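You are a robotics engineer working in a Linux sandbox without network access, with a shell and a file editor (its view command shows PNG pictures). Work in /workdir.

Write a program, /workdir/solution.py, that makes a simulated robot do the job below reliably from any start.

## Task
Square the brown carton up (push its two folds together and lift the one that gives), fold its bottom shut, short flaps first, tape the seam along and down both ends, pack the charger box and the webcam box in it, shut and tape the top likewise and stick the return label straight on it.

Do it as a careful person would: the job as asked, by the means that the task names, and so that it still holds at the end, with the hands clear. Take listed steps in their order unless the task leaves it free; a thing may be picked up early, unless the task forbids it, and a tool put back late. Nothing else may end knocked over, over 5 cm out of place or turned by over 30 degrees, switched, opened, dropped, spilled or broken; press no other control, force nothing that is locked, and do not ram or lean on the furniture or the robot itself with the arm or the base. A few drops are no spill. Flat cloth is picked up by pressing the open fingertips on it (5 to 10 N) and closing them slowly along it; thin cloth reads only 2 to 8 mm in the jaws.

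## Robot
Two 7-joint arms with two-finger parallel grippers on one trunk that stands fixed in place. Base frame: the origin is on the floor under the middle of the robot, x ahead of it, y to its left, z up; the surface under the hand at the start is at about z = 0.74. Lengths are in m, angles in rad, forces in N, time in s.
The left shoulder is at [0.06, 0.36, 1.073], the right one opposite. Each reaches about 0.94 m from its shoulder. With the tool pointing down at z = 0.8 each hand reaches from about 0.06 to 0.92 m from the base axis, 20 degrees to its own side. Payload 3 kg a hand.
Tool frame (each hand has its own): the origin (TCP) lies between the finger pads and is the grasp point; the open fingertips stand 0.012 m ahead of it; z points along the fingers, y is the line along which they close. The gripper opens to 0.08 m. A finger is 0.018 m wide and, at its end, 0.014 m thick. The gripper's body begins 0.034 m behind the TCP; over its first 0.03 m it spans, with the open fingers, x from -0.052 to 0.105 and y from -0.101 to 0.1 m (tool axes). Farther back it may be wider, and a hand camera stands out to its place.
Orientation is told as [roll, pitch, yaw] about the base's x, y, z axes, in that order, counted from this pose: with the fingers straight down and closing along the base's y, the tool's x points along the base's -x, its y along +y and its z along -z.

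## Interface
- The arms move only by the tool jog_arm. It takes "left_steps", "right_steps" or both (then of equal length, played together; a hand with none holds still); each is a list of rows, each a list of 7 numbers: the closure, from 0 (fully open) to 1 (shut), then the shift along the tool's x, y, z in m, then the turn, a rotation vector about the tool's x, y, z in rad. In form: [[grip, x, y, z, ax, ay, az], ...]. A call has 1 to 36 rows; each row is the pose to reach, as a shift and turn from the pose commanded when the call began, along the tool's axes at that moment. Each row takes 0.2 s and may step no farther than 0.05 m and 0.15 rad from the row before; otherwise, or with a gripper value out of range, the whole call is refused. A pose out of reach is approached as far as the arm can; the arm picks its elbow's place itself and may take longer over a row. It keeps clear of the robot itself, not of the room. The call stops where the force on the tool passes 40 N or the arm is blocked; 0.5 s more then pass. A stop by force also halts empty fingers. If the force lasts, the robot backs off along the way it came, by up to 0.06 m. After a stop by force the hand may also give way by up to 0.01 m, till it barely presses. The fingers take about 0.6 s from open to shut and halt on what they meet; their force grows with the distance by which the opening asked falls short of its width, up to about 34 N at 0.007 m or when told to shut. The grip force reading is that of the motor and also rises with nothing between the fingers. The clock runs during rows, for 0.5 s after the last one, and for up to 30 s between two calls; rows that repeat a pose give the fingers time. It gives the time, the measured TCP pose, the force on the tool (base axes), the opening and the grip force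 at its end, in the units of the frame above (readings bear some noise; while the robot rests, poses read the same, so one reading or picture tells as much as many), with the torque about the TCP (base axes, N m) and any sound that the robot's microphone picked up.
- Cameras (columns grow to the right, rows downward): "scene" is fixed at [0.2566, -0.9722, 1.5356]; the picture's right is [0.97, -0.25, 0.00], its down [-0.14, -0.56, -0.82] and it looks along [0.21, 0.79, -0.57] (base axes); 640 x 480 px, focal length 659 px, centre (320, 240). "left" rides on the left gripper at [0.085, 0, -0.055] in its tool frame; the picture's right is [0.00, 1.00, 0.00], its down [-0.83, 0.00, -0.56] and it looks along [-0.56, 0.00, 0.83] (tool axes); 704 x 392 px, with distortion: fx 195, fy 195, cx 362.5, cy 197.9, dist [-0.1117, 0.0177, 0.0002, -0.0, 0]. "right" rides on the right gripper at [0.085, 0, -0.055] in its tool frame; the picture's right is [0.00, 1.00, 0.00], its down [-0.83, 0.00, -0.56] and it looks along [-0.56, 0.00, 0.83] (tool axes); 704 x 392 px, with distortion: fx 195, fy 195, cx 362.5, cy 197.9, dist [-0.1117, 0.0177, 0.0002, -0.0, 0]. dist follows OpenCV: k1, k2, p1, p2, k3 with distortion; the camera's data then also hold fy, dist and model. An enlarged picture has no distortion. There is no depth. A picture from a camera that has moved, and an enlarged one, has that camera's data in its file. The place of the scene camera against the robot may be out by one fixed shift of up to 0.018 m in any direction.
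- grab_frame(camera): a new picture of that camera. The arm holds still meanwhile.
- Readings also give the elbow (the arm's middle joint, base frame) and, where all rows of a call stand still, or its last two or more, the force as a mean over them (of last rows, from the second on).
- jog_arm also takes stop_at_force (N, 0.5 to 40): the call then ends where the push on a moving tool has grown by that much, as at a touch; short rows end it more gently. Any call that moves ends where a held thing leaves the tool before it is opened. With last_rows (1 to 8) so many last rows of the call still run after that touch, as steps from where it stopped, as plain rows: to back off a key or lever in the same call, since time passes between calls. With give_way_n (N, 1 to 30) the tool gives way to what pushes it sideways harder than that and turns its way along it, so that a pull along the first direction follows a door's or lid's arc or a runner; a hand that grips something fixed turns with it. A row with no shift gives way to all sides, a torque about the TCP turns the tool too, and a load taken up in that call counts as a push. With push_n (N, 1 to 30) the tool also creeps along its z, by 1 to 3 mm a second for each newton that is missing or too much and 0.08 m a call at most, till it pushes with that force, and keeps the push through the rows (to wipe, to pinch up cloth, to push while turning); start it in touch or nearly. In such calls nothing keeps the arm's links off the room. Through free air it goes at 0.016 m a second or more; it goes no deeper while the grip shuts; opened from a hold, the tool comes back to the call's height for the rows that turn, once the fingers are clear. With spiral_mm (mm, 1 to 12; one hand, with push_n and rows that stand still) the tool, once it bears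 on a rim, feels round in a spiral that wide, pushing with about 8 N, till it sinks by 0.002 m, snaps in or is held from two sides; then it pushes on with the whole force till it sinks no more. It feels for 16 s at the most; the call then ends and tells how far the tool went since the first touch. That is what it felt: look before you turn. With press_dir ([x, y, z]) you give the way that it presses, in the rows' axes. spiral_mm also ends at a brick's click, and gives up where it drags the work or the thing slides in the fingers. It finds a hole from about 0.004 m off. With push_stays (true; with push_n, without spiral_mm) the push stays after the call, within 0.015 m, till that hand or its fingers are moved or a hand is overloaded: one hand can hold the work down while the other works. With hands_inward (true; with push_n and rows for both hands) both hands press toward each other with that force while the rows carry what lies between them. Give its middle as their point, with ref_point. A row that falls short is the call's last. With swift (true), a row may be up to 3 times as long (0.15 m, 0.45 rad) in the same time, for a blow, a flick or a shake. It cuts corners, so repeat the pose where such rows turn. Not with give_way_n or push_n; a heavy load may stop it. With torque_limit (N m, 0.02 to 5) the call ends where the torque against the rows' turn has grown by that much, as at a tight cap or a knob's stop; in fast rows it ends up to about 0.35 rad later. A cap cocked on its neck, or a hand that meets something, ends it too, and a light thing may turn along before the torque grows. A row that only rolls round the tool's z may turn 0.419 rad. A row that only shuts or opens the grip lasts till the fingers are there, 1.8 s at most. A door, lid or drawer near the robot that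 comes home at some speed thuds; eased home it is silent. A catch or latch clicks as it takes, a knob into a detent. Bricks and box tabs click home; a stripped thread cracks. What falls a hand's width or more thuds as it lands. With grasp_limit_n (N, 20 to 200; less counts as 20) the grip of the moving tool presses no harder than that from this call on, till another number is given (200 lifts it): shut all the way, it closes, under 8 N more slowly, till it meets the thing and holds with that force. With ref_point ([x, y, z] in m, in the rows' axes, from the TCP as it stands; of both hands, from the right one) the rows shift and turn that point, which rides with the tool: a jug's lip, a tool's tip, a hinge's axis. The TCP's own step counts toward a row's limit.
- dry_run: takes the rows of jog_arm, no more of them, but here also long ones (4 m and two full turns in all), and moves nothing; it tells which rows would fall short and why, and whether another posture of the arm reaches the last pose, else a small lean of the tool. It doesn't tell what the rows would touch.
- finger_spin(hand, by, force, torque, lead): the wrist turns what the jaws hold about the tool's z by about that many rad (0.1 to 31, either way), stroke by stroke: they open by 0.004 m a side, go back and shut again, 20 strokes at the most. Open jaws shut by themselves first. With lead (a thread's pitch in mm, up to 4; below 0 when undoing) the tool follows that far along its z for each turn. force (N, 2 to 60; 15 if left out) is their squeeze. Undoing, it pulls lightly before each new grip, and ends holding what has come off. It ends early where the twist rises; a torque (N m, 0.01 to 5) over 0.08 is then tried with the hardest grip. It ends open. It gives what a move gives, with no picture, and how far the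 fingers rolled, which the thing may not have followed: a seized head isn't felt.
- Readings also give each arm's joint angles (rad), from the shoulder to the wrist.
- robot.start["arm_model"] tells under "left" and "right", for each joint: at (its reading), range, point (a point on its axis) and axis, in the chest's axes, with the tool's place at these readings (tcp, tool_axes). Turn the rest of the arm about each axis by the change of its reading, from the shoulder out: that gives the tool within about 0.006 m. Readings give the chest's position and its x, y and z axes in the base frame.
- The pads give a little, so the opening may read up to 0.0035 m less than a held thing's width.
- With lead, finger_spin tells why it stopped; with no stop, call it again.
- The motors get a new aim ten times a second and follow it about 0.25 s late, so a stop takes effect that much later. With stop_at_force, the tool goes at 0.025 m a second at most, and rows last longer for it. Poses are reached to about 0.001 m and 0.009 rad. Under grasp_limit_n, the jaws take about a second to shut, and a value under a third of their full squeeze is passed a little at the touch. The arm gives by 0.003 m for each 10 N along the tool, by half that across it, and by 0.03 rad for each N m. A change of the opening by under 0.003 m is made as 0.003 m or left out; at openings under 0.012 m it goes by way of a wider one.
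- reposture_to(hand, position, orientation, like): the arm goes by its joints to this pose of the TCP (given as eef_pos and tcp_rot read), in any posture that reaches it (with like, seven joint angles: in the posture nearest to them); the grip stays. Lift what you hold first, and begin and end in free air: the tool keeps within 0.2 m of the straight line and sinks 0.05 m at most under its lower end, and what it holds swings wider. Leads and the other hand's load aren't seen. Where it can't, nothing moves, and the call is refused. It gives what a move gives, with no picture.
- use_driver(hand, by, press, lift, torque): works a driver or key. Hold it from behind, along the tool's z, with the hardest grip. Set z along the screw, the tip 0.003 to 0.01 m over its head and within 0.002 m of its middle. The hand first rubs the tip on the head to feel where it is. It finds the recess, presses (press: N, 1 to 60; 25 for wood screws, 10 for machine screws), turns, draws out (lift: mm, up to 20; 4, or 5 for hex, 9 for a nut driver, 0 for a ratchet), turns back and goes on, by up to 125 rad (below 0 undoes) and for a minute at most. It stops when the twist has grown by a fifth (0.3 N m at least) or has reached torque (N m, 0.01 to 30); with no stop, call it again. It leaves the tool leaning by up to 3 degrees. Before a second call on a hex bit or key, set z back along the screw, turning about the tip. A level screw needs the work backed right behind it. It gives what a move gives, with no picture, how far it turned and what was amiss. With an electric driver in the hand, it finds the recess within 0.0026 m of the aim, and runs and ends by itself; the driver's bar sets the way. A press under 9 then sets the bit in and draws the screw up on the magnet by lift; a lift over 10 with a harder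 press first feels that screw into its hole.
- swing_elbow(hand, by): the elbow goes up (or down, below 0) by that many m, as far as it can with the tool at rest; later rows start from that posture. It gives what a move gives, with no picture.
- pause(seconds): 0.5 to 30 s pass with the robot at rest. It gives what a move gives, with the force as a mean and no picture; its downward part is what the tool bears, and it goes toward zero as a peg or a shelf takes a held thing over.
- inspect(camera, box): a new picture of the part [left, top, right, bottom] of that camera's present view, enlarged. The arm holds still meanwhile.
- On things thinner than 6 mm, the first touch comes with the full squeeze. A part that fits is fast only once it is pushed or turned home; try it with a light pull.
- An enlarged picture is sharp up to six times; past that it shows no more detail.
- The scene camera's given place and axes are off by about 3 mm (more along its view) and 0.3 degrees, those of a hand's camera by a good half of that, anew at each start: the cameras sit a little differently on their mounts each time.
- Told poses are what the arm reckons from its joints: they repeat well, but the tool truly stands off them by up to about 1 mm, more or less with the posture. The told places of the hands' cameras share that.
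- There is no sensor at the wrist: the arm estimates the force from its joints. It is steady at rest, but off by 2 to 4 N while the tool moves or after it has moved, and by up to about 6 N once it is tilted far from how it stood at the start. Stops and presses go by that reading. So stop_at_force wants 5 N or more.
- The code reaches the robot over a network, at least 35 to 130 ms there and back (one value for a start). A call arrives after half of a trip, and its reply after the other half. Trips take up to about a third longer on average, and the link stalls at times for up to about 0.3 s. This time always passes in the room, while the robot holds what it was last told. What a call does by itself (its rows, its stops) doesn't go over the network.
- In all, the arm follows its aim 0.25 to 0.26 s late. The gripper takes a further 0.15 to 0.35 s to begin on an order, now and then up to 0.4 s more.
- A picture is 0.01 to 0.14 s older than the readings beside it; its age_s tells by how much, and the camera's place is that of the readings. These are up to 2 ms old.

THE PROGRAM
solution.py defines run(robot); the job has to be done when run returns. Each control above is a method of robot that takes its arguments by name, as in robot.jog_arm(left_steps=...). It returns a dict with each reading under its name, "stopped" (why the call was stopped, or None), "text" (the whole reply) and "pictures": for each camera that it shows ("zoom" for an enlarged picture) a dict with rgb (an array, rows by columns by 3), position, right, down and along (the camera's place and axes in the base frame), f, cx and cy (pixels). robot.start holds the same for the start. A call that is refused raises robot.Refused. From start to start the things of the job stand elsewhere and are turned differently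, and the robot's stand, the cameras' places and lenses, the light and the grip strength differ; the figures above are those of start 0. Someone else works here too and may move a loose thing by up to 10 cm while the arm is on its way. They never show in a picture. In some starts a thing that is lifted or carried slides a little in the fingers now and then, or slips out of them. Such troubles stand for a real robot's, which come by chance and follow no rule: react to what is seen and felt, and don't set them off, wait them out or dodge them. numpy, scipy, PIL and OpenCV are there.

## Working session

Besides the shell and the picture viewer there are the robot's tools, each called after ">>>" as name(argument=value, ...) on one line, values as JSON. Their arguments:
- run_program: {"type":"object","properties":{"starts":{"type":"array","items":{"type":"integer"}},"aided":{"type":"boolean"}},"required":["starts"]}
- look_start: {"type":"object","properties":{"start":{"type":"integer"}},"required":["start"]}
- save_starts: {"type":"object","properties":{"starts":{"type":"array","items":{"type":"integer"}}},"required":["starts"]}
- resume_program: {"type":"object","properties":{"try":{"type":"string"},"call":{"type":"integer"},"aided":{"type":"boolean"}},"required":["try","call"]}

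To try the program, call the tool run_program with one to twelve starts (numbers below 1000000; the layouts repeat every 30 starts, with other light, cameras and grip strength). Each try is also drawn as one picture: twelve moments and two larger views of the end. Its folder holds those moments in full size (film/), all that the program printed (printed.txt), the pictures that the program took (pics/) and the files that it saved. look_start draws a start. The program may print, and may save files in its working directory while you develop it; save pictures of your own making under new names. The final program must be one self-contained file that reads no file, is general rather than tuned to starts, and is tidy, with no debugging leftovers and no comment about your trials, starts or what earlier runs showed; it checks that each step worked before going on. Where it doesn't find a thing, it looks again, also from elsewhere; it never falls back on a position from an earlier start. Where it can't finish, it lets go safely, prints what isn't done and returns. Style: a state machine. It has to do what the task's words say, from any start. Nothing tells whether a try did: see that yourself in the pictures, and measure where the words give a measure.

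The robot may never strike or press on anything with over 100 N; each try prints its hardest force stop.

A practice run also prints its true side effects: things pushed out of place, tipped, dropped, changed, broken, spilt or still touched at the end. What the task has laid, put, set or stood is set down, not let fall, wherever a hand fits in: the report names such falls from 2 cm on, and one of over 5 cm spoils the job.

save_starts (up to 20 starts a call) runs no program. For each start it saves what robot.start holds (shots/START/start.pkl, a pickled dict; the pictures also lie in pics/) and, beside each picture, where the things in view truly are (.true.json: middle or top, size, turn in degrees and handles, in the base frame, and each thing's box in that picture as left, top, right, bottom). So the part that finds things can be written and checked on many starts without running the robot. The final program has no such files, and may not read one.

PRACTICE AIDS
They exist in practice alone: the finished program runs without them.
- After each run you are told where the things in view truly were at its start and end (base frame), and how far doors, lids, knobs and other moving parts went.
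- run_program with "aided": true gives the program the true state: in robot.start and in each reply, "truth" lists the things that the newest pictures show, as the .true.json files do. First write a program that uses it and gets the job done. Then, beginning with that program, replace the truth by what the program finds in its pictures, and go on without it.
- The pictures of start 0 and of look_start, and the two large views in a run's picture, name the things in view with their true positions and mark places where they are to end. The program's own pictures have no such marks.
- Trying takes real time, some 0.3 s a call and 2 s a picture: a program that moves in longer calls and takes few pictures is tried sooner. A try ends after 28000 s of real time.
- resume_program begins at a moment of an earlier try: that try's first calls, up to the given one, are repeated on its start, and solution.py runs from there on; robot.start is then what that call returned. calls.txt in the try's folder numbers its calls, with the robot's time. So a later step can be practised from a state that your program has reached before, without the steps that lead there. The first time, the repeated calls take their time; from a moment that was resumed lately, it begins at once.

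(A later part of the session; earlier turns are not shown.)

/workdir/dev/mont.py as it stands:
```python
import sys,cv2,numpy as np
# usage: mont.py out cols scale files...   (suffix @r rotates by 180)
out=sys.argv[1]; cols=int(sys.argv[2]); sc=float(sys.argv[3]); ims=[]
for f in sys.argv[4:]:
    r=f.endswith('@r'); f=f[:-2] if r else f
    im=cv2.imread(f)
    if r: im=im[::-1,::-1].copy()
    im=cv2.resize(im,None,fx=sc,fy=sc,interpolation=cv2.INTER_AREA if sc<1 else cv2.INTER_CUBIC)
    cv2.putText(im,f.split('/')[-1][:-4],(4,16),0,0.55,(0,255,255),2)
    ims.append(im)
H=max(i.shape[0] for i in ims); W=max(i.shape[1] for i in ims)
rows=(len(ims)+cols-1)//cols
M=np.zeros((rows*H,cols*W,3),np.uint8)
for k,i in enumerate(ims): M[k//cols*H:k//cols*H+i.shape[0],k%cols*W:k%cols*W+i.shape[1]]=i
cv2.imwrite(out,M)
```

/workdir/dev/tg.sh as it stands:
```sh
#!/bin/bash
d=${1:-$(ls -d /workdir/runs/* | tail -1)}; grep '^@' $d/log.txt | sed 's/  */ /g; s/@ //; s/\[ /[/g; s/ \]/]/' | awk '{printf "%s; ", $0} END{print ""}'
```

>>> resume_program(try="runs/051_start33", call=44, aided=true)

```text
start 33: the program ran to its end; ended at 75 s after 24 calls; force stops 0; side effects: return carton right is still touched; return carton left is still touched; picture: runs/057_start33/film.png
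truly, at the start (base frame, m): brown carton middle [0.512, -0.016, 0.742], turned -101.0 degrees; charger box middle [0.372, 0.227, 0.758], turned 146.0 degrees; brown carton inside top [0.469, -0.007, 0.818], turned -101.0 degrees; webcam box middle [0.534, 0.265, 0.76], turned -33.0 degrees; return label middle [0.65, 0.235, 0.815], turned -90.0 degrees; label feeder middle [0.676, 0.235, 0.777], turned -90.0 degrees; brown carton front bottom flap middle [0.425, 0.002, 0.742], turned to 0.0 degrees (shut 90.0, open 0.0); brown carton back bottom flap middle [0.396, -0.145, 0.751], turned to 0.0 degrees (shut 90.0, open 0.0); brown carton left bottom flap middle [0.436, 0.035, 0.748], turned to 0.0 degrees (shut 90.0, open 0.0); brown carton back wall middle [0.483, -0.163, 0.751], turned to 178.0 degrees (shut 90.0, open 0.0); brown carton left wall middle [0.519, 0.019, 0.748], turned to 2.0 degrees (shut 90.0, open 0.0); brown carton right bottom flap middle [0.393, -0.18, 0.744], turned to -0.0 degrees (shut 90.0, open 0.0); brown carton right wall middle [0.476, -0.197, 0.744], turned to 2.0 degrees (shut 90.0, open 0.0); brown carton left top flap middle [0.603, 0.002, 0.748], turned to 0.0 degrees (shut 90.0, open 0.0); brown carton front top flap middle [0.599, -0.033, 0.742], turned to 0.0 degrees (shut 90.0, open 0.0); brown carton back top flap middle [0.57, -0.18, 0.751], turned to 0.0 degrees (shut 90.0, open 0.0)
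truly, at the end (base frame, m): brown carton middle [0.496, -0.103, 0.807], turned -102.0 degrees; charger box middle [0.372, 0.227, 0.758], turned 146.0 degrees; brown carton inside top [0.443, -0.139, 0.869], turned -102.0 degrees; webcam box middle [0.534, 0.265, 0.76], turned -33.0 degrees; brown carton left wall middle [0.516, -0.006, 0.949], turned to 134.7 degrees (shut 90.0, open 0.0); brown carton right wall middle [0.48, -0.181, 0.817], turned to 134.7 degrees (shut 90.0, open 0.0); brown carton left top flap middle [0.599, -0.023, 0.949], turned to 0.0 degrees (shut 90.0, open 0.0); brown carton left bottom flap middle [0.433, 0.012, 0.949], turned to 0.0 degrees (shut 90.0, open 0.0); brown carton back wall middle [0.5, -0.084, 0.959], turned to 45.3 degrees (shut 90.0, open 0.0); brown carton right top flap middle [0.563, -0.199, 0.817], turned to 0.0 degrees (shut 90.0, open 0.0); brown carton right bottom flap middle [0.396, -0.164, 0.817], turned to 0.0 degrees (shut 90.0, open 0.0); brown carton back top flap middle [0.587, -0.102, 0.959], turned to 0.0 degrees (shut 90.0, open 0.0); brown carton back bottom flap middle [0.413, -0.066, 0.959], turned to 0.0 degrees (shut 90.0, open 0.0); brown carton front top flap middle [0.583, -0.121, 0.807], turned to 0.1 degrees (shut 90.0, open 0.0); brown carton front bottom flap middle [0.409, -0.085, 0.807], turned to 0.1 degrees (shut 90.0, open 0.0); red tape gun middle [0.504, -0.376, 0.769], turned 2.0 degrees
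truly, parts that move: brown carton front bottom flap turns from 90 (shut) to 0 (open) degrees: 0 at the start, 0 to 0.1 on the way, 0.1 at the end; brown carton back bottom flap turns from 90 (shut) to 0 (open) degrees: 0 at the start, 0 to 0 on the way, 0 at the end; brown carton left bottom flap turns from 90 (shut) to 0 (open) degrees: 0 at the start, 0 to 0 on the way, 0 at the end; brown carton back wall turns from 90 (shut) to 0 (open) degrees: 178 at the start, 45 to 178 on the way, 45.3 at the end; brown carton left wall turns from 90 (shut) to 0 (open) degrees: 2 at the start, 2 to 135 on the way, 134.7 at the end; brown carton right bottom flap turns from 90 (shut) to 0 (open) degrees: -0 at the start, -0 to -0 on the way, 0 at the end; brown carton right wall turns from 90 (shut) to 0 (open) degrees: 2 at the start, 2 to 135 on the way, 134.7 at the end; brown carton left top flap turns from 90 (shut) to 0 (open) degrees: 0 at the start, 0 to 0 on the way, 0 at the end
20 [18. -0.] [-16.   1.] [ 7.6 -1.1] [-7.5 -0. ] {'front': ([75.0, 8.0], None), 'left wa': ([113.0, 40.0], 19.7)}
30 [15.  0.] [-16.   3.] [ 5.9 -0.7] [-6.   0.1] {'front': ([75.0, 17.0], None), 'left wa': ([114.0, 64.0], 29.9)}
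40 [14.  0.] [-12.   3.] [5.2 0.6] [-5.3  1.1] {'front': ([73.0, 26.0], None), 'left wa': ([114.0, 89.0], 40.8)}
50 [12.  2.] [-12.   4.] [4.6 0.6] [-4.8  1.4] {'front': ([70.0, 34.0], None), 'left wa': ([113.0, 113.0], 51.2)}
60 [14.  2.] [-7.  3.] [5.3 1.3] [-3.5  0.8] {'front': ([54.0, 42.0], None), 'left wa': ([100.0, 134.0], 61.7)}
70 [8. 2.] [-4.  2.] [2.5 0.3] [-2.9  1.3] {'front': ([35.0, 48.0], None), 'left wa': ([85.0, 153.0], 73.2)}
80 [8. 3.] [-5. -2.] [2.1 1. ] [-2.2  0. ] {'front': ([14.0, 53.0], None), 'left wa': ([70.0, 170.0], 83.9)}
90 [6. 1.] [-4. -2.] [1.3 1. ] [-1.9 -0.3] {'front': ([-4.0, 57.0], None), 'left wa': ([58.0, 183.0], 94.9)}
100 [ 3. -1.] [-3. -2.] [ 0.4 -0.6] [-1.1  0.4] {'front': ([-25.0, 59.0], None), 'left wa': ([52.0, 191.0], 106.7)}
110 [ 3. -0.] [-2. -3.] [0.5 0.3] [-0.9  0.2] {'front': ([-38.0, 62.0], None), 'left wa': ([46.0, 199.0], 117.0)}
120 [3. 1.] [-2. -2.] [-0.3  1. ] [-0.6  0.7] {'front': ([-38.0, 65.0], None), 'left wa': ([55.0, 205.0], 127.4)}
130 [3. 1.] [-5.  1.] [0.9 0.2] [-1.3  0.3] {'front': ([-34.0, 67.0], None), 'left wa': ([66.0, 209.0], 134.8)}
end 47 None 21s
```

```bash
cd /workdir; awk '/== take_gun/{n++} n>=1' runs/051_start34/log.txt | grep -v '^  route\|rep ' | head -90 | cut -c1-150
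```

```text
[161] == take_gun t=280.5
  plan 0 0.79 right joint limit
  [170] jog R FL[-0.6, 0.6, 0.9] FR[1.5, -0.3, 0.9] w 0.0 0.0  
  [171] jog R FL[-0.6, 0.6, 0.8] FR[1.4, -0.2, 0.8] w 0.0 0.0559  
  [173] truth mid [ 0.396 -0.156  0.866] front ([0.324, -0.129, 0.866], -108.0, 90) bbf=53 btf=2 bw=93 fbf=53 ftf=0 lbf=91 rbf=95 rtf=0 rw=87
  [173] spy tape gun m=0.93 [ 0.361 -0.505] 10.6 ex=[] moved [ 2. -1.] 1.6
  [174] jog R FL[-2.9, -0.1, -0.4] FR[0.9, -2.4, 2.7] w 0.0 0.0559  
  [175] jog R FL[-1.8, 0.1, 0.0] FR[1.8, -1.2, 0.8] w 0.0 0.0559  
  [176] jog R FL[-1.9, 0.2, 0.1] FR[1.1, -2.3, 1.2] w 0.0 0.0219  
  grip force 22.9
  [177] INHAND grip
  [178] jog R FL[-1.4, 0.3, -0.2] FR[1.2, -0.6, -5.0] w 0.0 0.0219  
  [179] jog R FL[0.9, 1.3, -0.5] FR[-0.3, -1.8, -3.7] w 0.0 0.0219  
[179] == tape t=305.4
  plan 0 0.64 other arm
  [189] jog LR FL[-1.6, 1.6, -0.7] FR[-0.3, -1.9, -5.8] w 0.0 0.0219  
  [190] jog L FL[-1.6, 1.7, -0.6] FR[-0.3, -1.9, -5.7] w 0.052 0.0219  
  [192] truth mid [ 0.396 -0.156  0.866] front ([0.324, -0.129, 0.866], -108.0, 90) bbf=53 btf=2 bw=93 fbf=53 ftf=0 rbf=95 rtf=0 rw=87
  [192] spy carton m=1.14 [ 0.402 -0.155] -19.3 ex=[53. 54. 88. 88.] moved [5. 3.] -1.2
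  [193] INHAND up_the_first_end
  [194] jog L FL[0.0, 1.5, 0.9] FR[1.1, -0.7, -6.3] w 0.052 0.0219  
  [195] jog L FL[-0.8, -0.4, 12.6] FR[1.1, -0.7, -6.3] w 0.0512 0.0219  
  [196] jog R FL[-0.9, -0.2, 12.4] FR[0.8, -0.4, -4.3] w 0.0512 0.0219  
@ 138.0 -42.0 3 [-0.1 -4.3]
  [197] jog R FL[-1.0, -0.1, 12.5] FR[1.8, 0.6, -7.4] w 0.0512 0.0219  
@ 129.0 -42.0 3 [ 1.3 -3.1]
  [198] jog R FL[-1.0, -0.2, 12.5] FR[1.8, 1.7, -8.3] w 0.0512 0.0219  
@ 127.5 -42.0 3 [ 2.3 -4. ]
  [199] jog R FL[-0.7, -0.2, 11.9] FR[1.8, 0.8, -7.3] w 0.0512 0.0219  
@ 126.0 -42.0 3 [ 1.5 -3. ]
  [200] jog R FL[-1.0, -0.3, 12.3] FR[2.2, 2.2, -5.7] w 0.0512 0.0219  
@ 124.5 -42.0 3 [ 2.9 -1.4]
  [201] jog R FL[-0.9, -0.4, 12.3] FR[1.6, 3.6, -6.0] w 0.0512 0.0219  
@ 123.0 -42.0 3 [ 4.1 -1.7]
  [202] jog R FL[-0.8, -0.6, 12.3] FR[2.0, 4.8, -7.2] w 0.0513 0.0219  
@ 121.5 -42.0 3 [ 5.3 -2.9]
  [203] jog R FL[-1.0, -0.6, 12.3] FR[1.3, 4.7, -7.2] w 0.0513 0.0219  
@ 120.0 -42.0 3 [ 5.  -2.9]
  [204] jog R FL[-1.0, -0.7, 12.3] FR[1.7, 4.7, -6.7] w 0.0513 0.0221  
@ 118.5 -42.0 3 [ 5.1 -2.4]
  [205] jog R FL[-1.0, -0.8, 12.3] FR[2.8, 3.9, -6.4] w 0.0513 0.0223  
@ 117.0 -42.0 3 [ 4.7 -2.1]
  [206] jog R FL[-0.8, -0.8, 12.2] FR[1.2, 4.0, -5.9] w 0.0513 0.0224  
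@ 115.5 -42.0 3 [ 4.3 -1.6]
  [207] jog R FL[-1.0, -1.0, 12.3] FR[1.8, 3.6, -6.6] w 0.0513 0.0224  
@ 114.0 -42.0 3 [ 4.1 -2.3]
  [208] jog R FL[-1.0, -1.1, 12.2] FR[2.7, 4.2, -7.1] w 0.0513 0.0228  
@ 112.5 -42.0 3 [ 5.  -2.8]
  [209] jog R FL[-1.0, -1.2, 12.4] FR[3.1, 5.3, -5.6] w 0.0513 0.0228  
@ 111.0 -42.0 3 [ 6.1 -1.3]
  [210] jog R FL[-0.9, -1.1, 12.3] FR[1.4, 5.3, -5.5] w 0.0513 0.023  
@ 109.5 -42.0 3 [ 5.6 -1.2]
  [211] jog R FL[-1.3, -1.1, 12.5] FR[2.6, 5.9, -5.7] w 0.0513 0.023  
@ 108.0 -42.0 3 [ 6.5 -1.4]
  [212] jog R FL[-1.0, -1.4, 12.3] FR[2.6, 5.7, -5.5] w 0.0513 0.0231  
@ 106.5 -42.0 3 [ 6.4 -1.2]
  [213] jog R FL[-1.2, -1.5, 12.5] FR[1.5, 5.7, -5.1] w 0.0513 0.0233  
@ 105.0 -42.0 3 [ 6.  -0.8]
[213] TROUBLE <run_path>.Trouble: the roller does not meet the carton
  [214] jog LR FL[-1.8, 0.5, -1.6] FR[-0.3, -2.0, -7.2] w 0.052 0.0219  
[214] == take_gun t=350.9
[214] == tape t=350.9
  plan 0 0.64 other arm
  [219] jog LR FL[-1.2, 1.4, 0.9] FR[1.5, -1.4, -7.2] w 0.052 0.0219  
  [220] jog L FL[-1.2, 1.3, 0.9] FR[1.4, -1.3, -7.3] w 0.052 0.0219  
  [222] truth mid [ 0.389 -0.175  0.866] front ([0.315, -0.154, 0.866], -104.0, 90) bbf=53 btf=1 bw=93 fbf=53 ftf=1 rbf=95 rtf=0 rw=87
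  [222] spy carton m=0.99 [ 0.395 -0.174] -14.8 ex=[54. 54. 88. 88.] moved [  0. -20.] 4.5
  plan 0 0.98 right joint limit
  [228] jog LR FL[-0.2, 1.0, 0.4] FR[0.2, 0.3, -4.0] w 0.052 0.0219  
  [230] truth mid [ 0.389 -0.175  0.866] front ([0.315, -0.154, 0.866], -104.0, 90) bbf=53 bw=93 fbf=53 lbf=90 ltf=0 lw=87 rbf=95 rtf=0 rw=87
  [231] spy carton m=0.77 [ 0.389 -0.174] -12.9 ex=[53. 55. 89. 92.] moved [-6. -2.] 1.8
  [231] spy tape gun m=0.00 [ 1.103 -0.149] -46.4 ex=[] moved [795. 213.] -57.1
  [231] spy label m=1.04 [0.623 0.131] 3.2 ex=[] moved [-0.  0.] -0.9
  [231] spy charger box m=0.91 [0.353 0.106] 98.7 ex=[] moved [-1. -0.] -0.5
  [231] spy webcam box m=0.83 [0.508 0.126] 59.0 ex=[] moved [2. 4.] -3.7
[231] TROUBLE <run_path>.Trouble: the carton has been moved
  [232] jog LR FL[-1.7, 2.1, -0.4] FR[-0.2, -0.6, -5.4] w 0.052 0.0219  
[232] == take_gun t=374.2
[232] == tape t=374.2
  plan 0 0.67 other arm
  REFUSED left [ 0.21  -0.102  0.991] [-0.407 -1.32   1.347  2.272  1.236  1.575  1.778]
  [234] jog L FL[1.1, -0.2, 1.9] FR[0.9, -0.2, -4.8] w 0.052 0.0219  
  REFUSED left [ 0.21  -0.102  0.991] [-0.407 -1.32   1.347  2.272  1.236  1.575  1.778]
  [240] jog L FL[0.8, 0.4, -0.5] FR[0.2, 0.0, -6.2] w 0.052 0.0219  
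  [243] jog LR FL[0.9, 0.4, -0.5] FR[0.2, 0.1, -6.1] w 0.052 0.0219  
  [244] jog L FL[0.8, 0.4, -0.5] FR[0.3, 0.1, -6.1] w 0.052 0.0219  
  [246] truth mid None front ([0.315, -0.154, 0.866], -104.0, 90) bbf=53 fbf=53 ftf=1 lbf=90 rbf=95 rtf=0 rw=87
  [246] spy carton m=1.14 [ 0.395 -0.174] -14.4 ex=[52. 54. 89. 89.] moved [6. 1.] -1.5
  [247] INHAND up_the_first_end
  [248] jog L FL[-0.6, -0.1, 0.5] FR[0.4, -0.1, -5.8] w 0.052 0.0219  
```

```bash
cd /workdir; grep 'INHAND\|TROUBLE\|grip force' runs/051_start34/log.txt | cut -c1-100; ls runs/051_start34/pics | grep right | tr '\n' ' '; echo; dev/tg.sh runs/051_start34 | cut -c1-1500; for s in 31 32 35 38 39 47; do echo $s $(grep -m1 'grip force' runs/051_start$s/log.txt); grep '^@ 1[123][0-9].. -42' runs/051_start$s/log.txt | sed 's/  */ /g; s/@ //; s/ -42.0 3//' | tr '\n' ';'; echo; done
```

```text
  grip force 23.4
  [21] INHAND grip
  grip force 22.9
  [177] INHAND grip
  [193] INHAND up_the_first_end
[213] TROUBLE <run_path>.Trouble: the roller does not meet the carton
[231] TROUBLE <run_path>.Trouble: the carton has been moved
  [247] INHAND up_the_first_end
[267] TROUBLE <run_path>.Trouble: the roller does not meet the carton
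[286] TROUBLE <run_path>.Trouble: the carton has been moved
000_right.json 000_right.png 009_right.json 009_right.png 020_right.json 020_right.png 025_right.json 025_right.png 046_right.json 046_right.png 061_right.json 061_right.png 095_right.json 095_right.png 109_right.json 109_right.png 132_right.json 132_right.png 144_right.json 144_right.png 162_right.json 162_right.png 180_right.json 180_right.png 189_right.json 189_right.png 202_right.json 202_right.png 206_right.json 206_right.png 223_right.json 223_right.png 262_right.json 262_right.png 281_right.json 281_right.png 321_right.json 321_right.png 
138.0 -42.0 3 [-0.1 -4.3]; 129.0 -42.0 3 [1.3 -3.1]; 127.5 -42.0 3 [2.3 -4.]; 126.0 -42.0 3 [1.5 -3.]; 124.5 -42.0 3 [2.9 -1.4]; 123.0 -42.0 3 [4.1 -1.7]; 121.5 -42.0 3 [5.3 -2.9]; 120.0 -42.0 3 [5. -2.9]; 118.5 -42.0 3 [5.1 -2.4]; 117.0 -42.0 3 [4.7 -2.1]; 115.5 -42.0 3 [4.3 -1.6]; 114.0 -42.0 3 [4.1 -2.3]; 112.5 -42.0 3 [5. -2.8]; 111.0 -42.0 3 [6.1 -1.3]; 109.5 -42.0 3 [5.6 -1.2]; 108.0 -42.0 3 [6.5 -1.4]; 106.5 -42.0 3 [6.4 -1.2]; 105.0 -42.0 3 [6. -0.8]; 138.0 -42.0 3 [0.2 -4.2]; 129.0 -42.0 3 [1.4 -1.9]; 127.5 -42.0 3 [2. -2.4]; 126.0 -42.0 3 [3.4 -2.4]; 124.5 -42.0 3 [2. -1.8]; 123.0 -42.0 3 [1.9 -2.]; 121.5 -42.0 3 [3.2 -1.3]; 120.0 -42.0 3 [4.9 -1.6]; 118.5 -42.0 3 [4.6 -2.]; 117.0 -42.0 3 [5.3 -1.]; 115.5 -42.0 3 [5.3 -0.8]; 114.0 -42.0 3 [5.2 -2.2]; 112.5 -42.0 3 [6.5 -2.1]; 111.0 -42.0 3 [5.5 -2.4]; 109.5 -42.0 3 [4. -1.7]; 108.0 -42.0 3 [4.3 -0.8]; 106.5 -42.0 3 [4.1 -1.4]; 105.0 -42.0 3 [4.4 -0.9]; 
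31 grip force 34.4
138.0 [-2.4 -7.1];129.0 [ 0.2 -0.2];127.5 [0.8 0.4];126.0 [2.1 1.6];124.5 [ 3.5 -0.2];123.0 [ 3.7 -0.7];121.5 [5.3 0. ];120.0 [5.4 0.4] rip;
32 grip force 41.1
138.0 [ 2.2 -6.5];129.0 [0.3 0.6];127.5 [-0.9 0.7];126.0 [-1.3 0.8];124.5 [-0.4 1.2];123.0 [1.4 2.2];121.5 [2.1 1.6];120.0 [2.3 1.7] rip;138.0 [ 1.7 -5.4];129.0 [-0.5 -0.5];127.5 [-1. -0.9];126.0 [-0.7 -1. ];124.5 [ 0.7 -1.1];123.0 [ 1.4 -0.9];121.5 [2.4 0.2];120.0 [2.6 0. ] rip;
35 grip force 44.9
138.0 [-1.5 0.1];129.0 [ 1.5 -1.6];127.5 [ 2.2 -1.6];126.0 [ 3. -1.4];124.5 [ 4.4 -1.5];123.0 [ 4.6 -1.7];121.5 [ 5.3 -1.4];120.0 [ 6.7 -1.6] rip;138.0 [-1.2 0. ];129.0 [ 2.3 -1.6];127.5 [ 2.8 -1.4];126.0 [ 3.7 -1.6];124.5 [ 4.8 -2.1] rip;138.0 [-1.9 -1.4];129.0 [ 1.7 -0.6];127.5 [ 2.2 -1.2];126.0 [ 2.8 -0.7];124.5 [ 3.6 -0.6];123.0 [ 3.9 -0.8];121.5 [ 4.9 -0.3];120.0 [6.2 0. ] rip;
38 grip force 43.3
138.0 [ 3. -3.9];129.0 [1.4 0.4];127.5 [ 1.1 -0.1];126.0 [ 0.1 -0.1];124.5 [2.1 0.6];123.0 [3.6 0.9];121.5 [5.3 0.6];120.0 [4.6 0. ] rip;
39 grip force 30.8
138.0 [ 0.3 -2.7];129.0 [ 0.8 -1. ];127.5 [ 1. -0.9];126.0 [ 1.2 -0.9];124.5 [ 1.3 -0.7];123.0 [ 1.7 -0.8];121.5 [ 2.8 -0.8];120.0 [ 3.7 -1.3];118.5 [ 4. -1.];117.0 [ 5.2 -0.7] rip;
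47 grip force 25.2
138.0 [ 0. -3.1];129.0 [ 0.8 -0.7];127.5 [ 0.6 -0.9];126.0 [ 1.6 -0.7];124.5 [ 2.4 -1. ];123.0 [ 3.8 -1.7];121.5 [ 3.7 -1. ];120.0 [ 3.9 -0.1];118.5 [ 3.8 -1.4] rip;138.0 [-0.4 -3.3];129.0 [1.6 0.2];127.5 [1.5 0.3];126.0 [1. 0.1];124.5 [1.9 0. ];123.0 [ 2.9 -0.6];121.5 [ 3.5 -0.5];120.0 [ 3.5 -0.8];118.5 [ 4.1 -0.3] rip;
```

```bash
cd /workdir; awk '/down_the_second_end/{n++} n==1' runs/051_start47/log.txt | head -44 | awk '/jog R/{w=$NF; if ($NF ~ /rip|snap/) w=$(NF-1); t=$0; sub(/.*FR/,"",t); next} /^@/{print $0, " | ", t}' | sed 's/  */ /g'; grep -h 'truly\|gun' runs/051_start47/printed.txt | head -3; python - <<'E'
import json,glob
d=json.load(open(sorted(glob.glob('/workdir/shots/16/pics/*scene*.true.json')+glob.glob('/workdir/shots/16/*scene*.true.json'))[0]))
print([t for t in (d if isinstance(d,list) else d.get('things',d)) if 'gun' in str(t)][:1])
E
```

```text
@ -134.0 -14.5 50 [ 0. -0.2] | [1.3, -0.6, -3.3] w 0.0516 0.0219 
@ -129.5 -14.5 50 [-1. -0.9] | [0.9, -1.5, -4.2] w 0.0516 0.0219 
@ -128.0 -14.5 50 [-1.6 -0.5] | [1.0, -2.2, -3.8] w 0.0516 0.0219 
@ -126.5 -14.5 50 [-1.3 -0.4] | [0.9, -1.8, -3.7] w 0.0516 0.0219 
@ -125.0 -14.5 50 [-1. -0.4] | [0.9, -1.5, -3.7] w 0.0516 0.0219 
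@ -123.5 -14.5 50 [-1.9 0. ] | [0.4, -2.3, -3.3] w 0.0516 0.0219 
@ -122.0 -14.5 50 [-2.4 -0.5] | [0.6, -2.9, -3.8] w 0.0516 0.0219 
@ -120.5 -14.5 50 [-3.3 0.2] | [-0.3, -3.5, -3.1] w 0.0516 0.022 
@ -119.0 -14.5 50 [-3.3 -1.5] | [0.1, -3.7, -4.8] w 0.0516 0.0221 
@ -117.5 -14.5 50 [-4.4 -1.4] | [-0.4, -4.7, -4.7] w 0.0516 0.0222 
@ -116.0 -14.5 50 [-4.7 -1.2] | [-0.8, -4.8, -4.5] w 0.0516 0.0223 
@ -114.0 -43.5 50 [-4.7 1. ] | [-0.4, -5.0, -2.3] w 0.0516 0.0228 
@ -114.0 -44.5 46 [-3.5 -2.3] | [-0.4, -3.7, -5.6] w 0.0516 0.0228 
@ -114.0 -44.5 44 [-3.8 -0.9] snap | [0.7, -4.5, -4.2] w 0.0516 0.0228 snap 
@ -160.0 -42.0 42 [ 0.8 -0.4] | [1.6, 0.1, -3.7] w 0.0516 0.0228 
@ -200.0 100.0 30 [ 0.2 -1.7] | [1.0, -0.2, -5.0] w 0.0516 0.0228 
[]
```

```bash
cd /workdir; python dev/mont.py /tmp/m.png 2 1.0 runs/051_start34/pics/180_right.png runs/051_start34/pics/202_right.png runs/051_start34/pics/206_right.png runs/051_start34/pics/262_right.png; grep -n 'grab_frame' runs/051_start34/calls.txt | sed -n 28,44p | tr '\n' ';'
```

```text
151:151 258.8 s grab_frame;152:152 258.9 s grab_frame;153:153 259.1 s grab_frame;159:159 280.6 s grab_frame;160:160 280.7 s grab_frame;161:161 280.9 s grab_frame;172:172 295.9 s grab_frame;173:173 296.0 s grab_frame;177:177 302.2 s grab_frame;191:191 323.5 s grab_frame;192:192 323.5 s grab_frame;193:193 324.1 s grab_frame;221:221 358.0 s grab_frame;222:222 358.1 s grab_frame;229:229 370.0 s grab_frame;230:230 370.1 s grab_frame;231:231 370.3 s grab_frame;
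```

View /tmp/m.png

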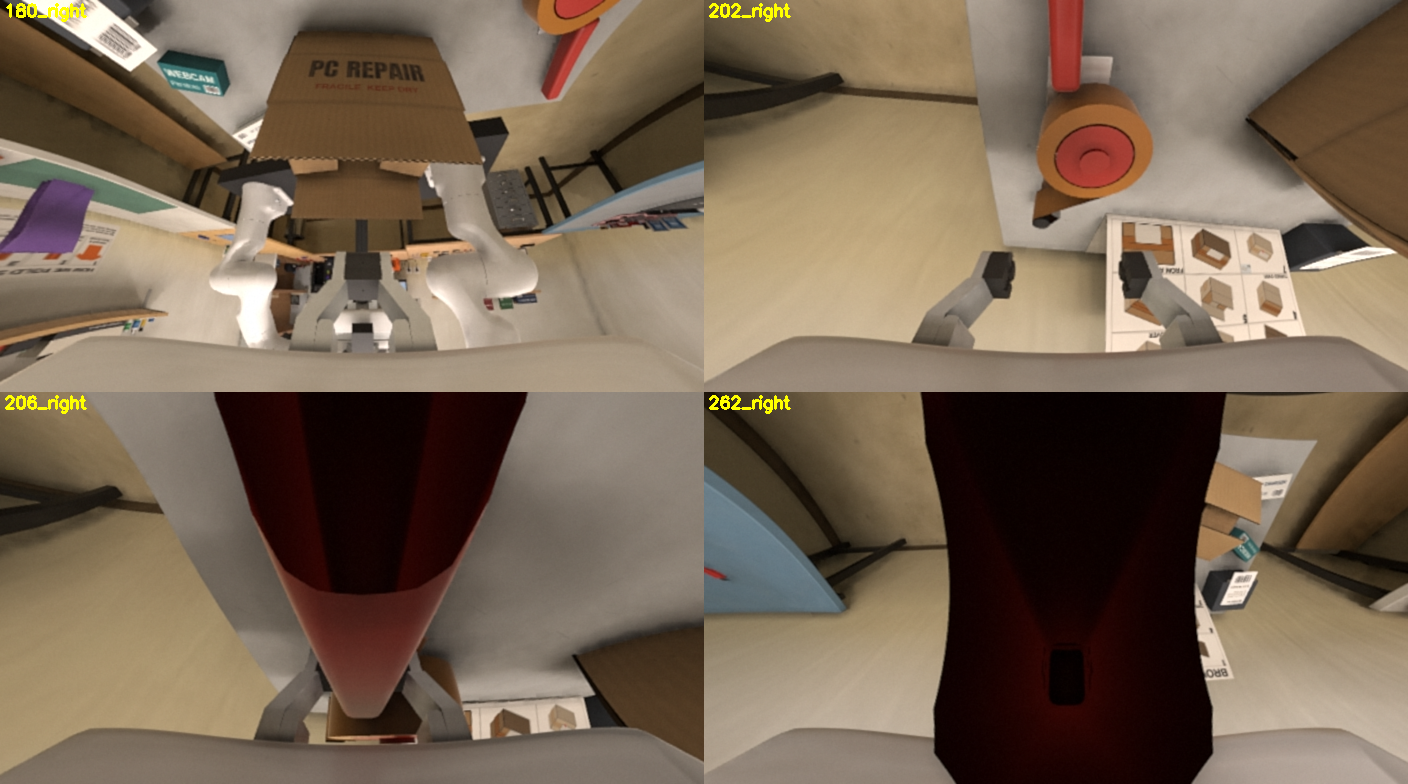

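```bash
cd /workdir; for s in 47 32 35; do grep -A12 '== check_tape' runs/051_start$s/log.txt | grep 'spy carton' | cut -c1-100; done; ls runs/051_start47/spy_* | tr '\n' ' '; for s in 31 32 35 38 39 47; do echo; echo $s; grep '^@ -1[0-3]' runs/051_start$s/log.txt | sed 's/  */ /g; s/@ //; s/\[ /[/' | awk '{printf "%s %s %s %s %s; ", $1, $3, $4, $6, $7}' | cut -c1-700; done
```

```text
  [274] spy carton m=1.07 [ 0.397 -0.174] -24.0 ex=[90. 90. 90. 90.] moved [1. 2.] 1.8
  [527] spy carton m=1.05 [ 0.361 -0.063] -8.4 ex=[90. 90. 90. 90.] moved [-2.  2.] 1.1
  [254] spy carton m=1.11 [ 0.394 -0.167] -24.6 ex=[90. 90. 90. 90.] moved [1. 1.] 1.6
  [517] spy carton m=1.06 [ 0.392 -0.202] -8.5 ex=[90. 90. 90. 90.] moved [0. 1.] -0.0
  [335] spy carton m=1.08 [ 0.398 -0.163] -13.8 ex=[90. 90. 90. 90.] moved [-3.  3.] 5.2
runs/051_start47/spy_008_tab.jpg runs/051_start47/spy_016_tab.jpg runs/051_start47/spy_024_tap.jpg runs/051_start47/spy_045_car.jpg runs/051_start47/spy_060_car.jpg runs/051_start47/spy_087_car.jpg runs/051_start47/spy_087_cha.jpg runs/051_start47/spy_087_lab.jpg runs/051_start47/spy_087_tap.jpg runs/051_start47/spy_087_web.jpg runs/051_start47/spy_098_car.jpg runs/051_start47/spy_116_car.jpg runs/051_start47/spy_116_cha.jpg runs/051_start47/spy_116_lab.jpg runs/051_start47/spy_116_tap.jpg runs/051_start47/spy_116_web.jpg runs/051_start47/spy_127_car.jpg runs/051_start47/spy_144_car.jpg runs/051_start47/spy_160_car.jpg runs/051_start47/spy_168_car.jpg runs/051_start47/spy_180_tap.jpg runs/051_start47/spy_197_car.jpg runs/051_start47/spy_274_car.jpg runs/051_start47/spy_291_car.jpg runs/051_start47/spy_314_car.jpg runs/051_start47/spy_314_cha.jpg runs/051_start47/spy_314_lab.jpg runs/051_start47/spy_314_tap.jpg runs/051_start47/spy_314_web.jpg runs/051_start47/spy_325_car.jpg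 runs/051_start47/spy_343_car.jpg runs/051_start47/spy_350_car.jpg runs/051_start47/spy_360_cha.jpg runs/051_start47/spy_379_web.jpg runs/051_start47/spy_401_car.jpg runs/051_start47/spy_418_car.jpg runs/051_start47/spy_426_car.jpg runs/051_start47/spy_438_tap.jpg runs/051_start47/spy_456_car.jpg runs/051_start47/spy_527_car.jpg runs/051_start47/spy_539_lab.jpg runs/051_start47/spy_561_car.jpg runs/051_start47/spy_587_car.jpg 
31
-10.5 14 [1.2 rip ; -108.0 48 [3.4 ] rip; -134.0 50 [1.  ; -129.5 50 [0.2  ; -128.0 50 [1.2  ; -126.5 50 [0.3 ] ; -125.0 50 [-1.6  ; -123.5 50 [-2.6  ; -122.0 50 [-4. rip ; -120.0 50 [-4. rip rip; -120.0 46 [-2.6  ; -120.0 44 [-4.3 snap ; 

32
-10.5 14 [0.3 rip ; -108.0 48 [-0. rip ; -134.0 50 [-1.  ; -129.5 50 [0.2  ; -128.0 50 [-0.7  ; -126.5 50 [-0.5  ; -125.0 50 [-0.9  ; -123.5 50 [-3.6  ; -122.0 50 [-3.9 rip ; -120.0 50 [-3.8 rip rip; -120.0 46 [-5.7  ; -120.0 44 [-5.3  ; -120.0 42 [-6.6 snap ; -10.5 14 [0.8 rip ; -108.0 48 [-0.3 rip ; -134.0 50 [0.6  ; -129.5 50 [-0.7  ; -128.0 50 [-0.8  ; -126.5 50 [-0.7  ; -125.0 50 [-1.9  ; -123.5 50 [-4.2 ] ; -122.0 50 [-5.1 rip ; -120.0 50 [-6.1 rip rip; -120.0 46 [-4.7  ; -120.0 44 [-3.5  ; -120.0 42 [-6.9 snap ; 

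35
-10.5 14 [2.5  ; -108.0 48 [1.2  ; -134.0 50 [1.2  ; -129.5 50 [-0.4  ; -128.0 50 [-0.2  ; -126.5 50 [-0.4  ; -125.0 50 [-0.6  ; -123.5 50 [-2.1  ; -122.0 50 [-3.5  ; -120.5 50 [-4.7  ; -118.5 50 [-6.5  ; -118.5 46 [-7.  ; -118.5 44 [-7.2  ; -118.5 42 [-9.1  ; -118.5 40 [-8.3  ; -118.5 38 [-8.7 ] ; -118.5 36 [-9.2  ; -118.5 34 [-8.8  ; -10.5 14 [1.6 ] rip; -108.0 48 [1.6 ] ; -134.0 50 [1.4  ; -129.5 50 [-0.6  ; -128.0 50 [-0.2  ; -126.5 50 [0.6 ] ; -125.0 50 [0.2  ; -123.5 50 [-2.3  ; -122.0 50 [-3.5  ; -120.5 50 [-4.9  ; -118.5 50 [-6.4  ; -118.5 46 [-6.9 ] ; -118.5 44 [-7.7 snap ; -10.5 14 [2.2 rip ; -108.0 48 [0.3 rip ; -134.0 50 [2.1  ; -129.5 50 [-1.3  ; -128.0 50 [-1.6  ; -126.5 50 [-1

38
-10.5 14 [1.2 rip ; -108.0 48 [1.1 rip ; -134.0 50 [0.4  ; -129.5 50 [-1.5  ; -128.0 50 [-1.6  ; -126.5 50 [-2.6  ; -125.0 50 [-3.4  ; -123.5 50 [-4.3 rip ; -121.5 50 [-5.7 rip rip; -121.5 46 [-5.2  ; -121.5 44 [-5.3  ; -121.5 42 [-7.9 snap ; 

39
-10.5 14 [1.8 rip ; -108.0 48 [2.3 rip ; -134.0 50 [1.5 ] ; -129.5 50 [-1.2  ; -128.0 50 [-1.3  ; -126.5 50 [-2.7  ; -125.0 50 [-4.1  ; -123.5 50 [-4.8  ; -121.5 50 [-4.2 rip rip; -121.5 46 [-4.1  ; -121.5 44 [-4.2 snap ; 

47
-10.5 14 [1.9 rip ; -108.0 48 [0.7 rip ; -134.0 50 [0.  ; -129.5 50 [-1.  ; -128.0 50 [-1.6  ; -126.5 50 [-1.3  ; -125.0 50 [-1.  ; -123.5 50 [-1.9 ] ; -122.0 50 [-2.4  ; -120.5 50 [-3.3  ; -119.0 50 [-3.3  ; -117.5 50 [-4.4  ; -116.0 50 [-4.7  ; -114.0 50 [-4.7 ] ; -114.0 46 [-3.5  ; -114.0 44 [-3.8 snap ; -10.5 14 [0.9 rip ; -108.0 48 [1.6 rip ; -134.0 50 [-0.5  ; -129.5 50 [-0.9  ; -128.0 50 [-1.1  ; -126.5 50 [-1.5  ; -125.0 50 [-3.5  ; -123.5 50 [-4.9  ; -121.5 50 [-1.2  ; -121.5 46 [-2.1  ; -121.5 44 [-4.6 ] snap; 
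```

```bash
cd /workdir; python dev/mont.py /tmp/m.png 1 1.0 runs/051_start47/spy_274_car.jpg runs/051_start47/spy_527_car.jpg runs/051_start35/spy_335_car.jpg runs/051_start32/spy_517_car.jpg
```

```text
(no output)
```

View /tmp/m.png

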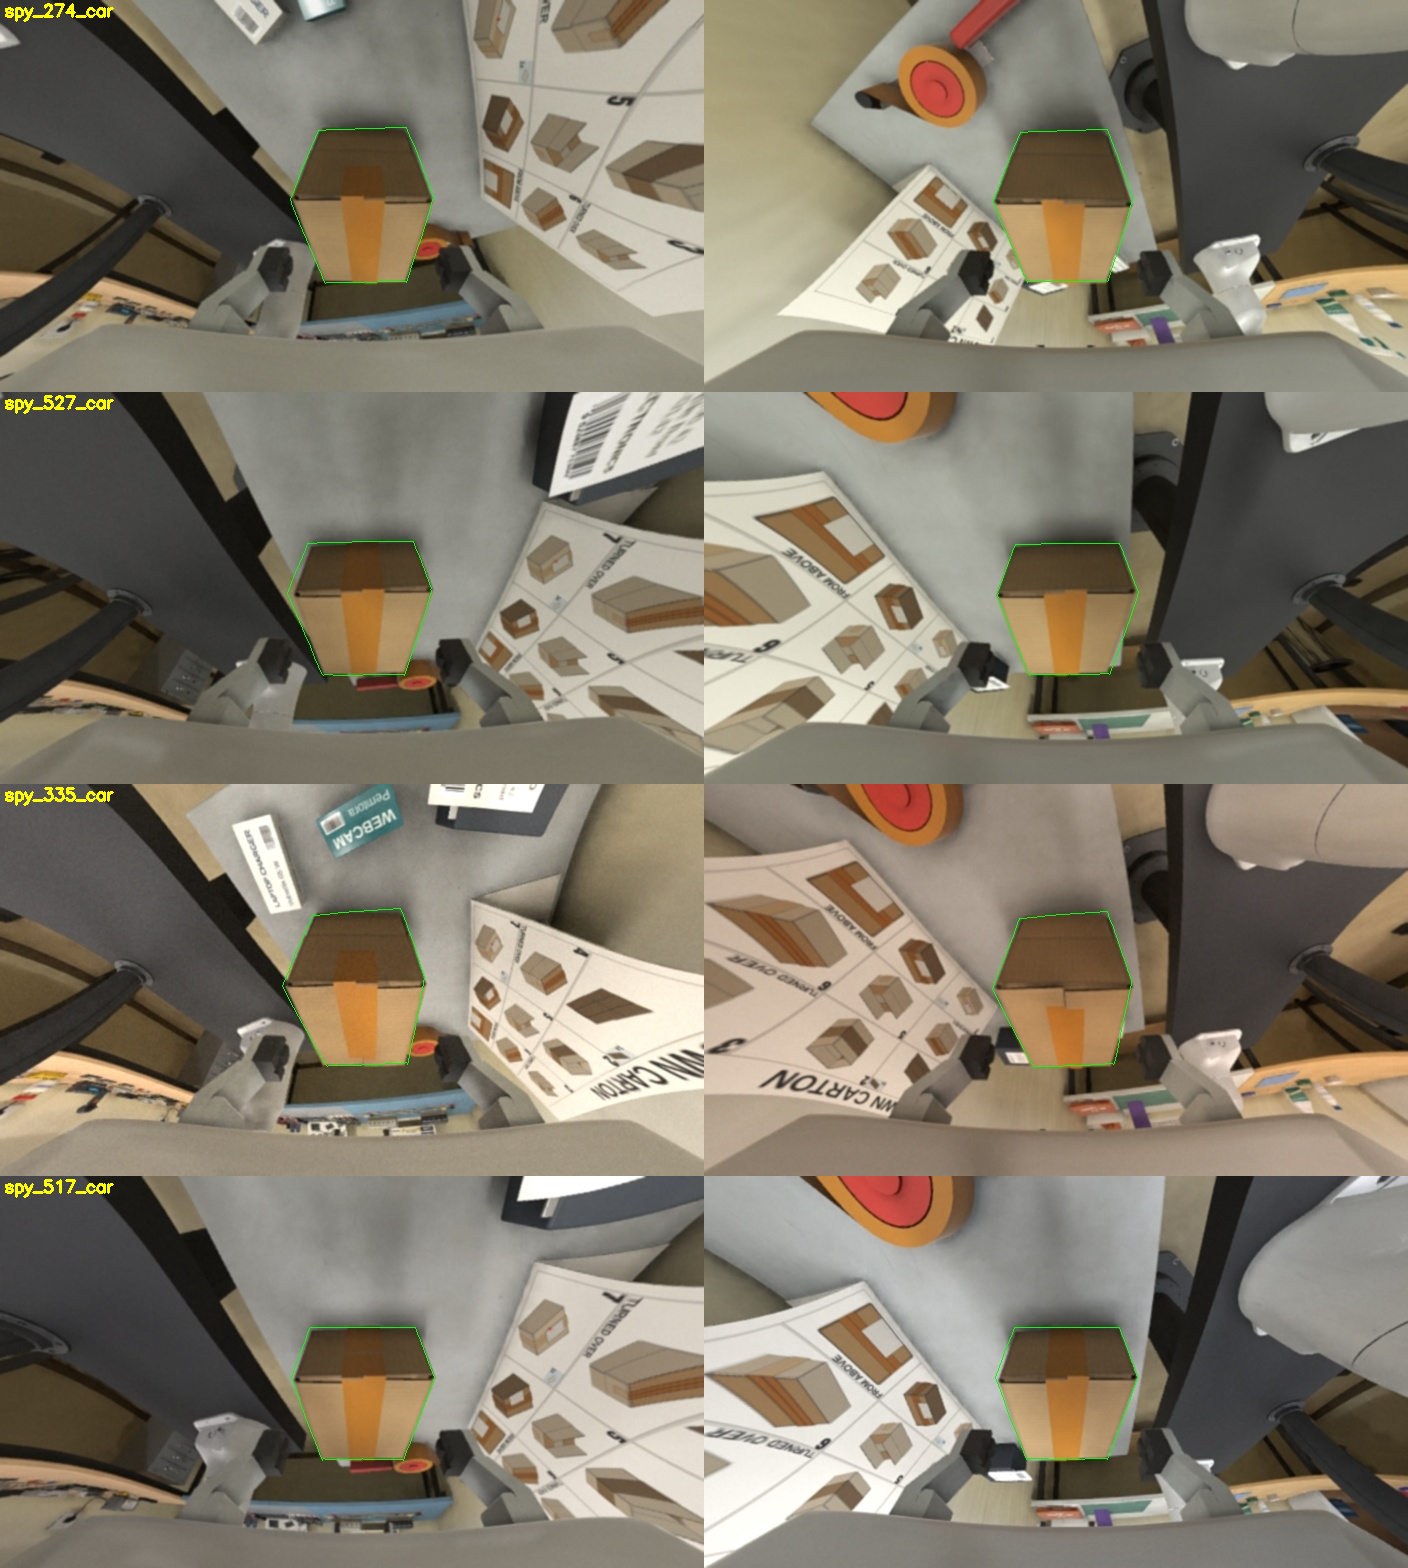

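```bash
cd /workdir; awk '/== take_gun/{n++} n>=1 && n<=3' runs/051_start35/log.txt | grep -v '^  route\|rep \|jog R' | sed 's/  */ /g; s/\[ /[/g' | awk '/^@/{printf "%s; ", $0; next} {print}' | cut -c1-1300 | head -40
```

```text
[163] == take_gun t=309.2
 plan 0 0.81 right joint limit
 [177] truth mid [0.393 -0.17 0.866] front ([0.321, -0.144, 0.866], -108.0, 90) bbf=53 btf=2 bw=92 fbf=53 ftf=0 rtf=0 rw=88
 [177] spy tape gun m=0.93 [0.358 -0.534] 2.9 ex=[] moved [4. 0.] 1.3
 grip force 44.9
 [181] INHAND grip
[183] == tape t=339.7
 plan 0 0.67 other arm
 [194] jog LR FL[-0.4, 0.5, 0.5] FR[-2.7, 1.1, -1.6] w 0.0 0.0218 
 [195] jog L FL[-0.6, 0.4, 0.7] FR[-2.9, 1.1, -1.4] w 0.0523 0.0218 
 [197] truth mid [0.393 -0.17 0.866] front ([0.321, -0.144, 0.866], -108.0, 90) bbf=53 bw=92 fbf=53 ftf=0 lbf=89 ltf=0 lw=88 rbf=98 rtf=0 rw=88
 [197] spy carton m=1.14 [0.398 -0.172] -18.9 ex=[51. 53. 88. 88.] moved [6. 2.] -0.3
 [198] INHAND up_the_first_end
 [199] jog L FL[-0.1, -0.5, 0.0] FR[-1.8, 1.8, -0.4] w 0.0523 0.0218 
 [200] jog L FL[0.0, -1.3, 13.1] FR[-1.7, 1.8, -0.4] w 0.0517 0.0218 
@ 138.0 -42.0 3 [-1.5 0.1]; @ 129.0 -42.0 3 [1.5 -1.6]; @ 127.5 -42.0 3 [2.2 -1.6]; @ 126.0 -42.0 3 [3. -1.4]; @ 124.5 -42.0 3 [4.4 -1.5]; @ 123.0 -42.0 3 [4.6 -1.7]; @ 121.5 -42.0 3 [5.3 -1.4]; @ 120.0 -42.0 3 [6.7 -1.6] rip; @ 118.0 21.0 3 [1.6 -1.6] rip; @ 100.0 21.0 -10 [0.1 -0.3]; @ 100.0 18.0 -10 [0.7 -0.2]; @ 100.0 17.0 -10 [0.8 -0.4]; @ 100.0 16.0 -10 [0.7 -0.5]; @ 100.0 15.0 -10 [0.3 0.1]; @ 100.0 14.0 -10 [0.3 1.1]; @ 100.0 13.0 -10 [0.6 2.4]; @ 100.0 12.0 -10 [0.7 2.4]; @ 100.0 11.0 -10 [0.7 0.4]; @ 100.0 10.0 -10 [0.9 2.5]; @ 100.0 9.0 -10 [1.4 5.5]; @ 100.0 8.0 -10 [1.7 7.1]; @ 82.0 8.0 -10 [1.5 6.5]; @ 63.5 7.0 -10 [3.1 9. ];  [224] jog L FL[0.8, -0.2, 0.4] FR[-2.9, 1.5, 8.7] w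 0.0523 0.0218 
@ 45.0 7.1 -4 [2.9 10.1]; @ 26.5 8.2 2 [2. 6.7]; @ 8.0 7.4 8 [3.1 9.5] snap; @ -10.5 7.2 14 [2.5 10.9]; @ -29.0 7.9 20 [0.5 7.4]; @ -47.5 7.5 26 [3.2 6.6]; @ -66.0 5.9 32 [2.2 7. ]; @ -84.5 5.3 38 [2.3 7.4];  [233] jog L FL[-0.3, -0.1, 0.3] FR[-1.7, 0.3, 7.5] w 0.0523 0.0218 
 [234] jog L FL[-2.5, -0.4, 13.5] FR[-2.0, 0.9, 7.6] w 0.0521 0.0218 
@ -108.0 4.2 48 [1.2 6.7];  [236] INHAND down_the_second_end
@ -134.0 -17.5 50 [1.2 -0.8]; @ -129.5 -17.5 50 [-0.4 -0.3]; @ -128.0 -17.5 50 [-0.2 -0.6]; @ -126.5 -17.5 50 [-0.4 -0.5]; @ -125.0 -17.5 50 [-0.6 0.1]; @ -123.5 -17.5 50 [-2.1 -0.2]; @ -122.0 -17.5 50 [-3.5 0.3]; @ -120.5 -17.5 50 [-4.7 0.9]; @ -118.5 -46.5 50 [-6.5 0.7]; @ -118.5 -47.5 46 [-7. -0.4]; @ -118.5 -47.5 44 [-7.2 0.6]; @ -118.5 -47.5 42 [-9.1 -0.2]; @ -118.5 -47.5 40 [-8.3 1.5]; @ -118.5 -47.5 38 [-8.7 1. ]; @ -118.5 -47.5 36 [-9.2 2.3]; @ -118.5 -47.5 34 [-8.8 -0.1]; [252] TROUBLE <run_path>.Trouble: the tape was not cut
 [253] jog LR FL[-1.4, -1.4, -1.8] FR[-3.5, 0.5, -1.5] w 0.0523 0.0218 
[253] == take_gun t=448.2
[253] == tape t=448.2
 plan 0 0.67 other arm
 [258] jog LR FL[-0.7, -1.4, -0.2] FR[-3.0, -0.4, -2.2] w 0.0523 0.0218 
 [259] jog L FL[-0.7, -1.6, -0.1] FR[-3.0, -0.4, -2.1] w 0.0523 0.0218 
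 [261] truth mid [0.399 -0.166 0.866] front ([0.326, -0.141, 0.866], -106.0, 90) bbf=53 bw=93 fbf=53 ftf=-1 lbf=89 ltf=0 lw=87 rbf=97 rtf=0 rw=87
 [261] spy carton m=1.14 [0.403 -0.166] -17.9 ex=[52. 53. 88. 89.] moved [3. 7.] 1.0
 [262] INHAND up_the_first_end
 [263] jog L FL[-0.2, -1.2, 0.9] FR[-2.8, 0.0, -1.6] w 0.0523 0.0218 
 [264] jog L FL[0.6, -0.8, 11.1] FR[-2.9, 0.1, -1.6] w 0.0517 0.0218 
@ 138.0 -42.0 3 [-1.2 0. ]; @ 129.0 -42.0 3 [2.3 -1.6]; @ 127.5 -42.0 3 [2.8 -1.4]; @ 126.0 -42.0 3 [3.7 -1.6]; @ 124.5 -42.0 3 [4.8 -2.1] rip; @ 122.5 21.0 3 [0. -1.2] rip rip; @ 100.0 21.0 -10 [1.1 -2.4]; @ 100.0 18.0 -10 [0.7 -0.8]; @ 100.0 17.0 -10 [0. -0.9]; @ 100.0 16.0 -10 [-0.4 -1.5]; @ 100.0 15.0 -10 [-0.5 -1. ]; @ 100.0 14.0 -10 [0.2 1.1]; @ 100.0 13.0 -10 [0.5 1.1]; @ 100.0 12.0 -10 [0.3 1.8]; @ 100.0 11.0 -10 [0.2 1.8]; @ 100.0 10.0 -10 [0.3 2.9] rip; @ 82.0 10.0 -10 [1.8 1.6] rip; @ 63.5 10.0 -10 [2.7 7.4] rip;  [283] jog L FL[-0.4, -2.0, -0.4] FR[-2.5, 0.9, 6.5] w 0.0523 0.0218 
@ 45.0 10.1 -4 [2.7 4. ] rip; @ 26.5 10.2 2 [1.3 5.5] rip; @ 8.0 10.4 8 [1.5 3.3] rip; @ -10.5 10.2 14 [1.6 2. ] rip; @ -29.0 9.9 20 [1.6 4.3] rip; @ -47.5 9.5 26 [2. 4.8] rip; @ -66.0 8.9 32 [2.5 6.8] rip; @ -84.5 8.3 38 [3.2 6.3];  [292] jog L FL[-0.2, -0.6, 0.8] FR[-3.5, 2.8, 5.7] w 0.0523 0.0218 
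 [293] jog L FL[-0.7, -0.3, 12.3] FR[-3.2, 2.6, 5.6] w 0.0523 0.0218 
@ -108.0 6.2 48 [1.6 7. ];  [295] INHAND down_the_second_end
@ -134.0 -15.5 50 [1.4 -0.9]; @ -129.5 -15.5 50 [-0.6 -1.3]; @ -128.0 -15.5 50 [-0.2 -1.2]; @ -126.5 -15.5 50 [0.6 -1. ]; @ -125.0 -15.5 50 [0.2 -0.9]; @ -123.5 -15.5 50 [-2.3 0.8]; @ -122.0 -15.5 50 [-3.5 1.6]; @ -120.5 -15.5 50 [-4.9 1.5]; @ -118.5 -44.5 50 [-6.4 0.6]; @ -118.5 -45.5 46 [-6.9 0. ]; @ -118.5 -45.5 44 [-7.7 1.4] snap; @ -160.0 -42.0 42 [-0. -0.5]; @ -200.0 100.0 30 [-1. -0.5];  [309] jog L FL[-0.7, -0.5, -0.2] FR[-2.7, 0.5, -1.1] w 0.0523 0.0218 
[309] == put_gun_back t=540.2
 plan 0.035 0.81 right ('leaflet', 0)
[324] == check_tape t=566.8
 plan 0 0.61 right joint limit
```

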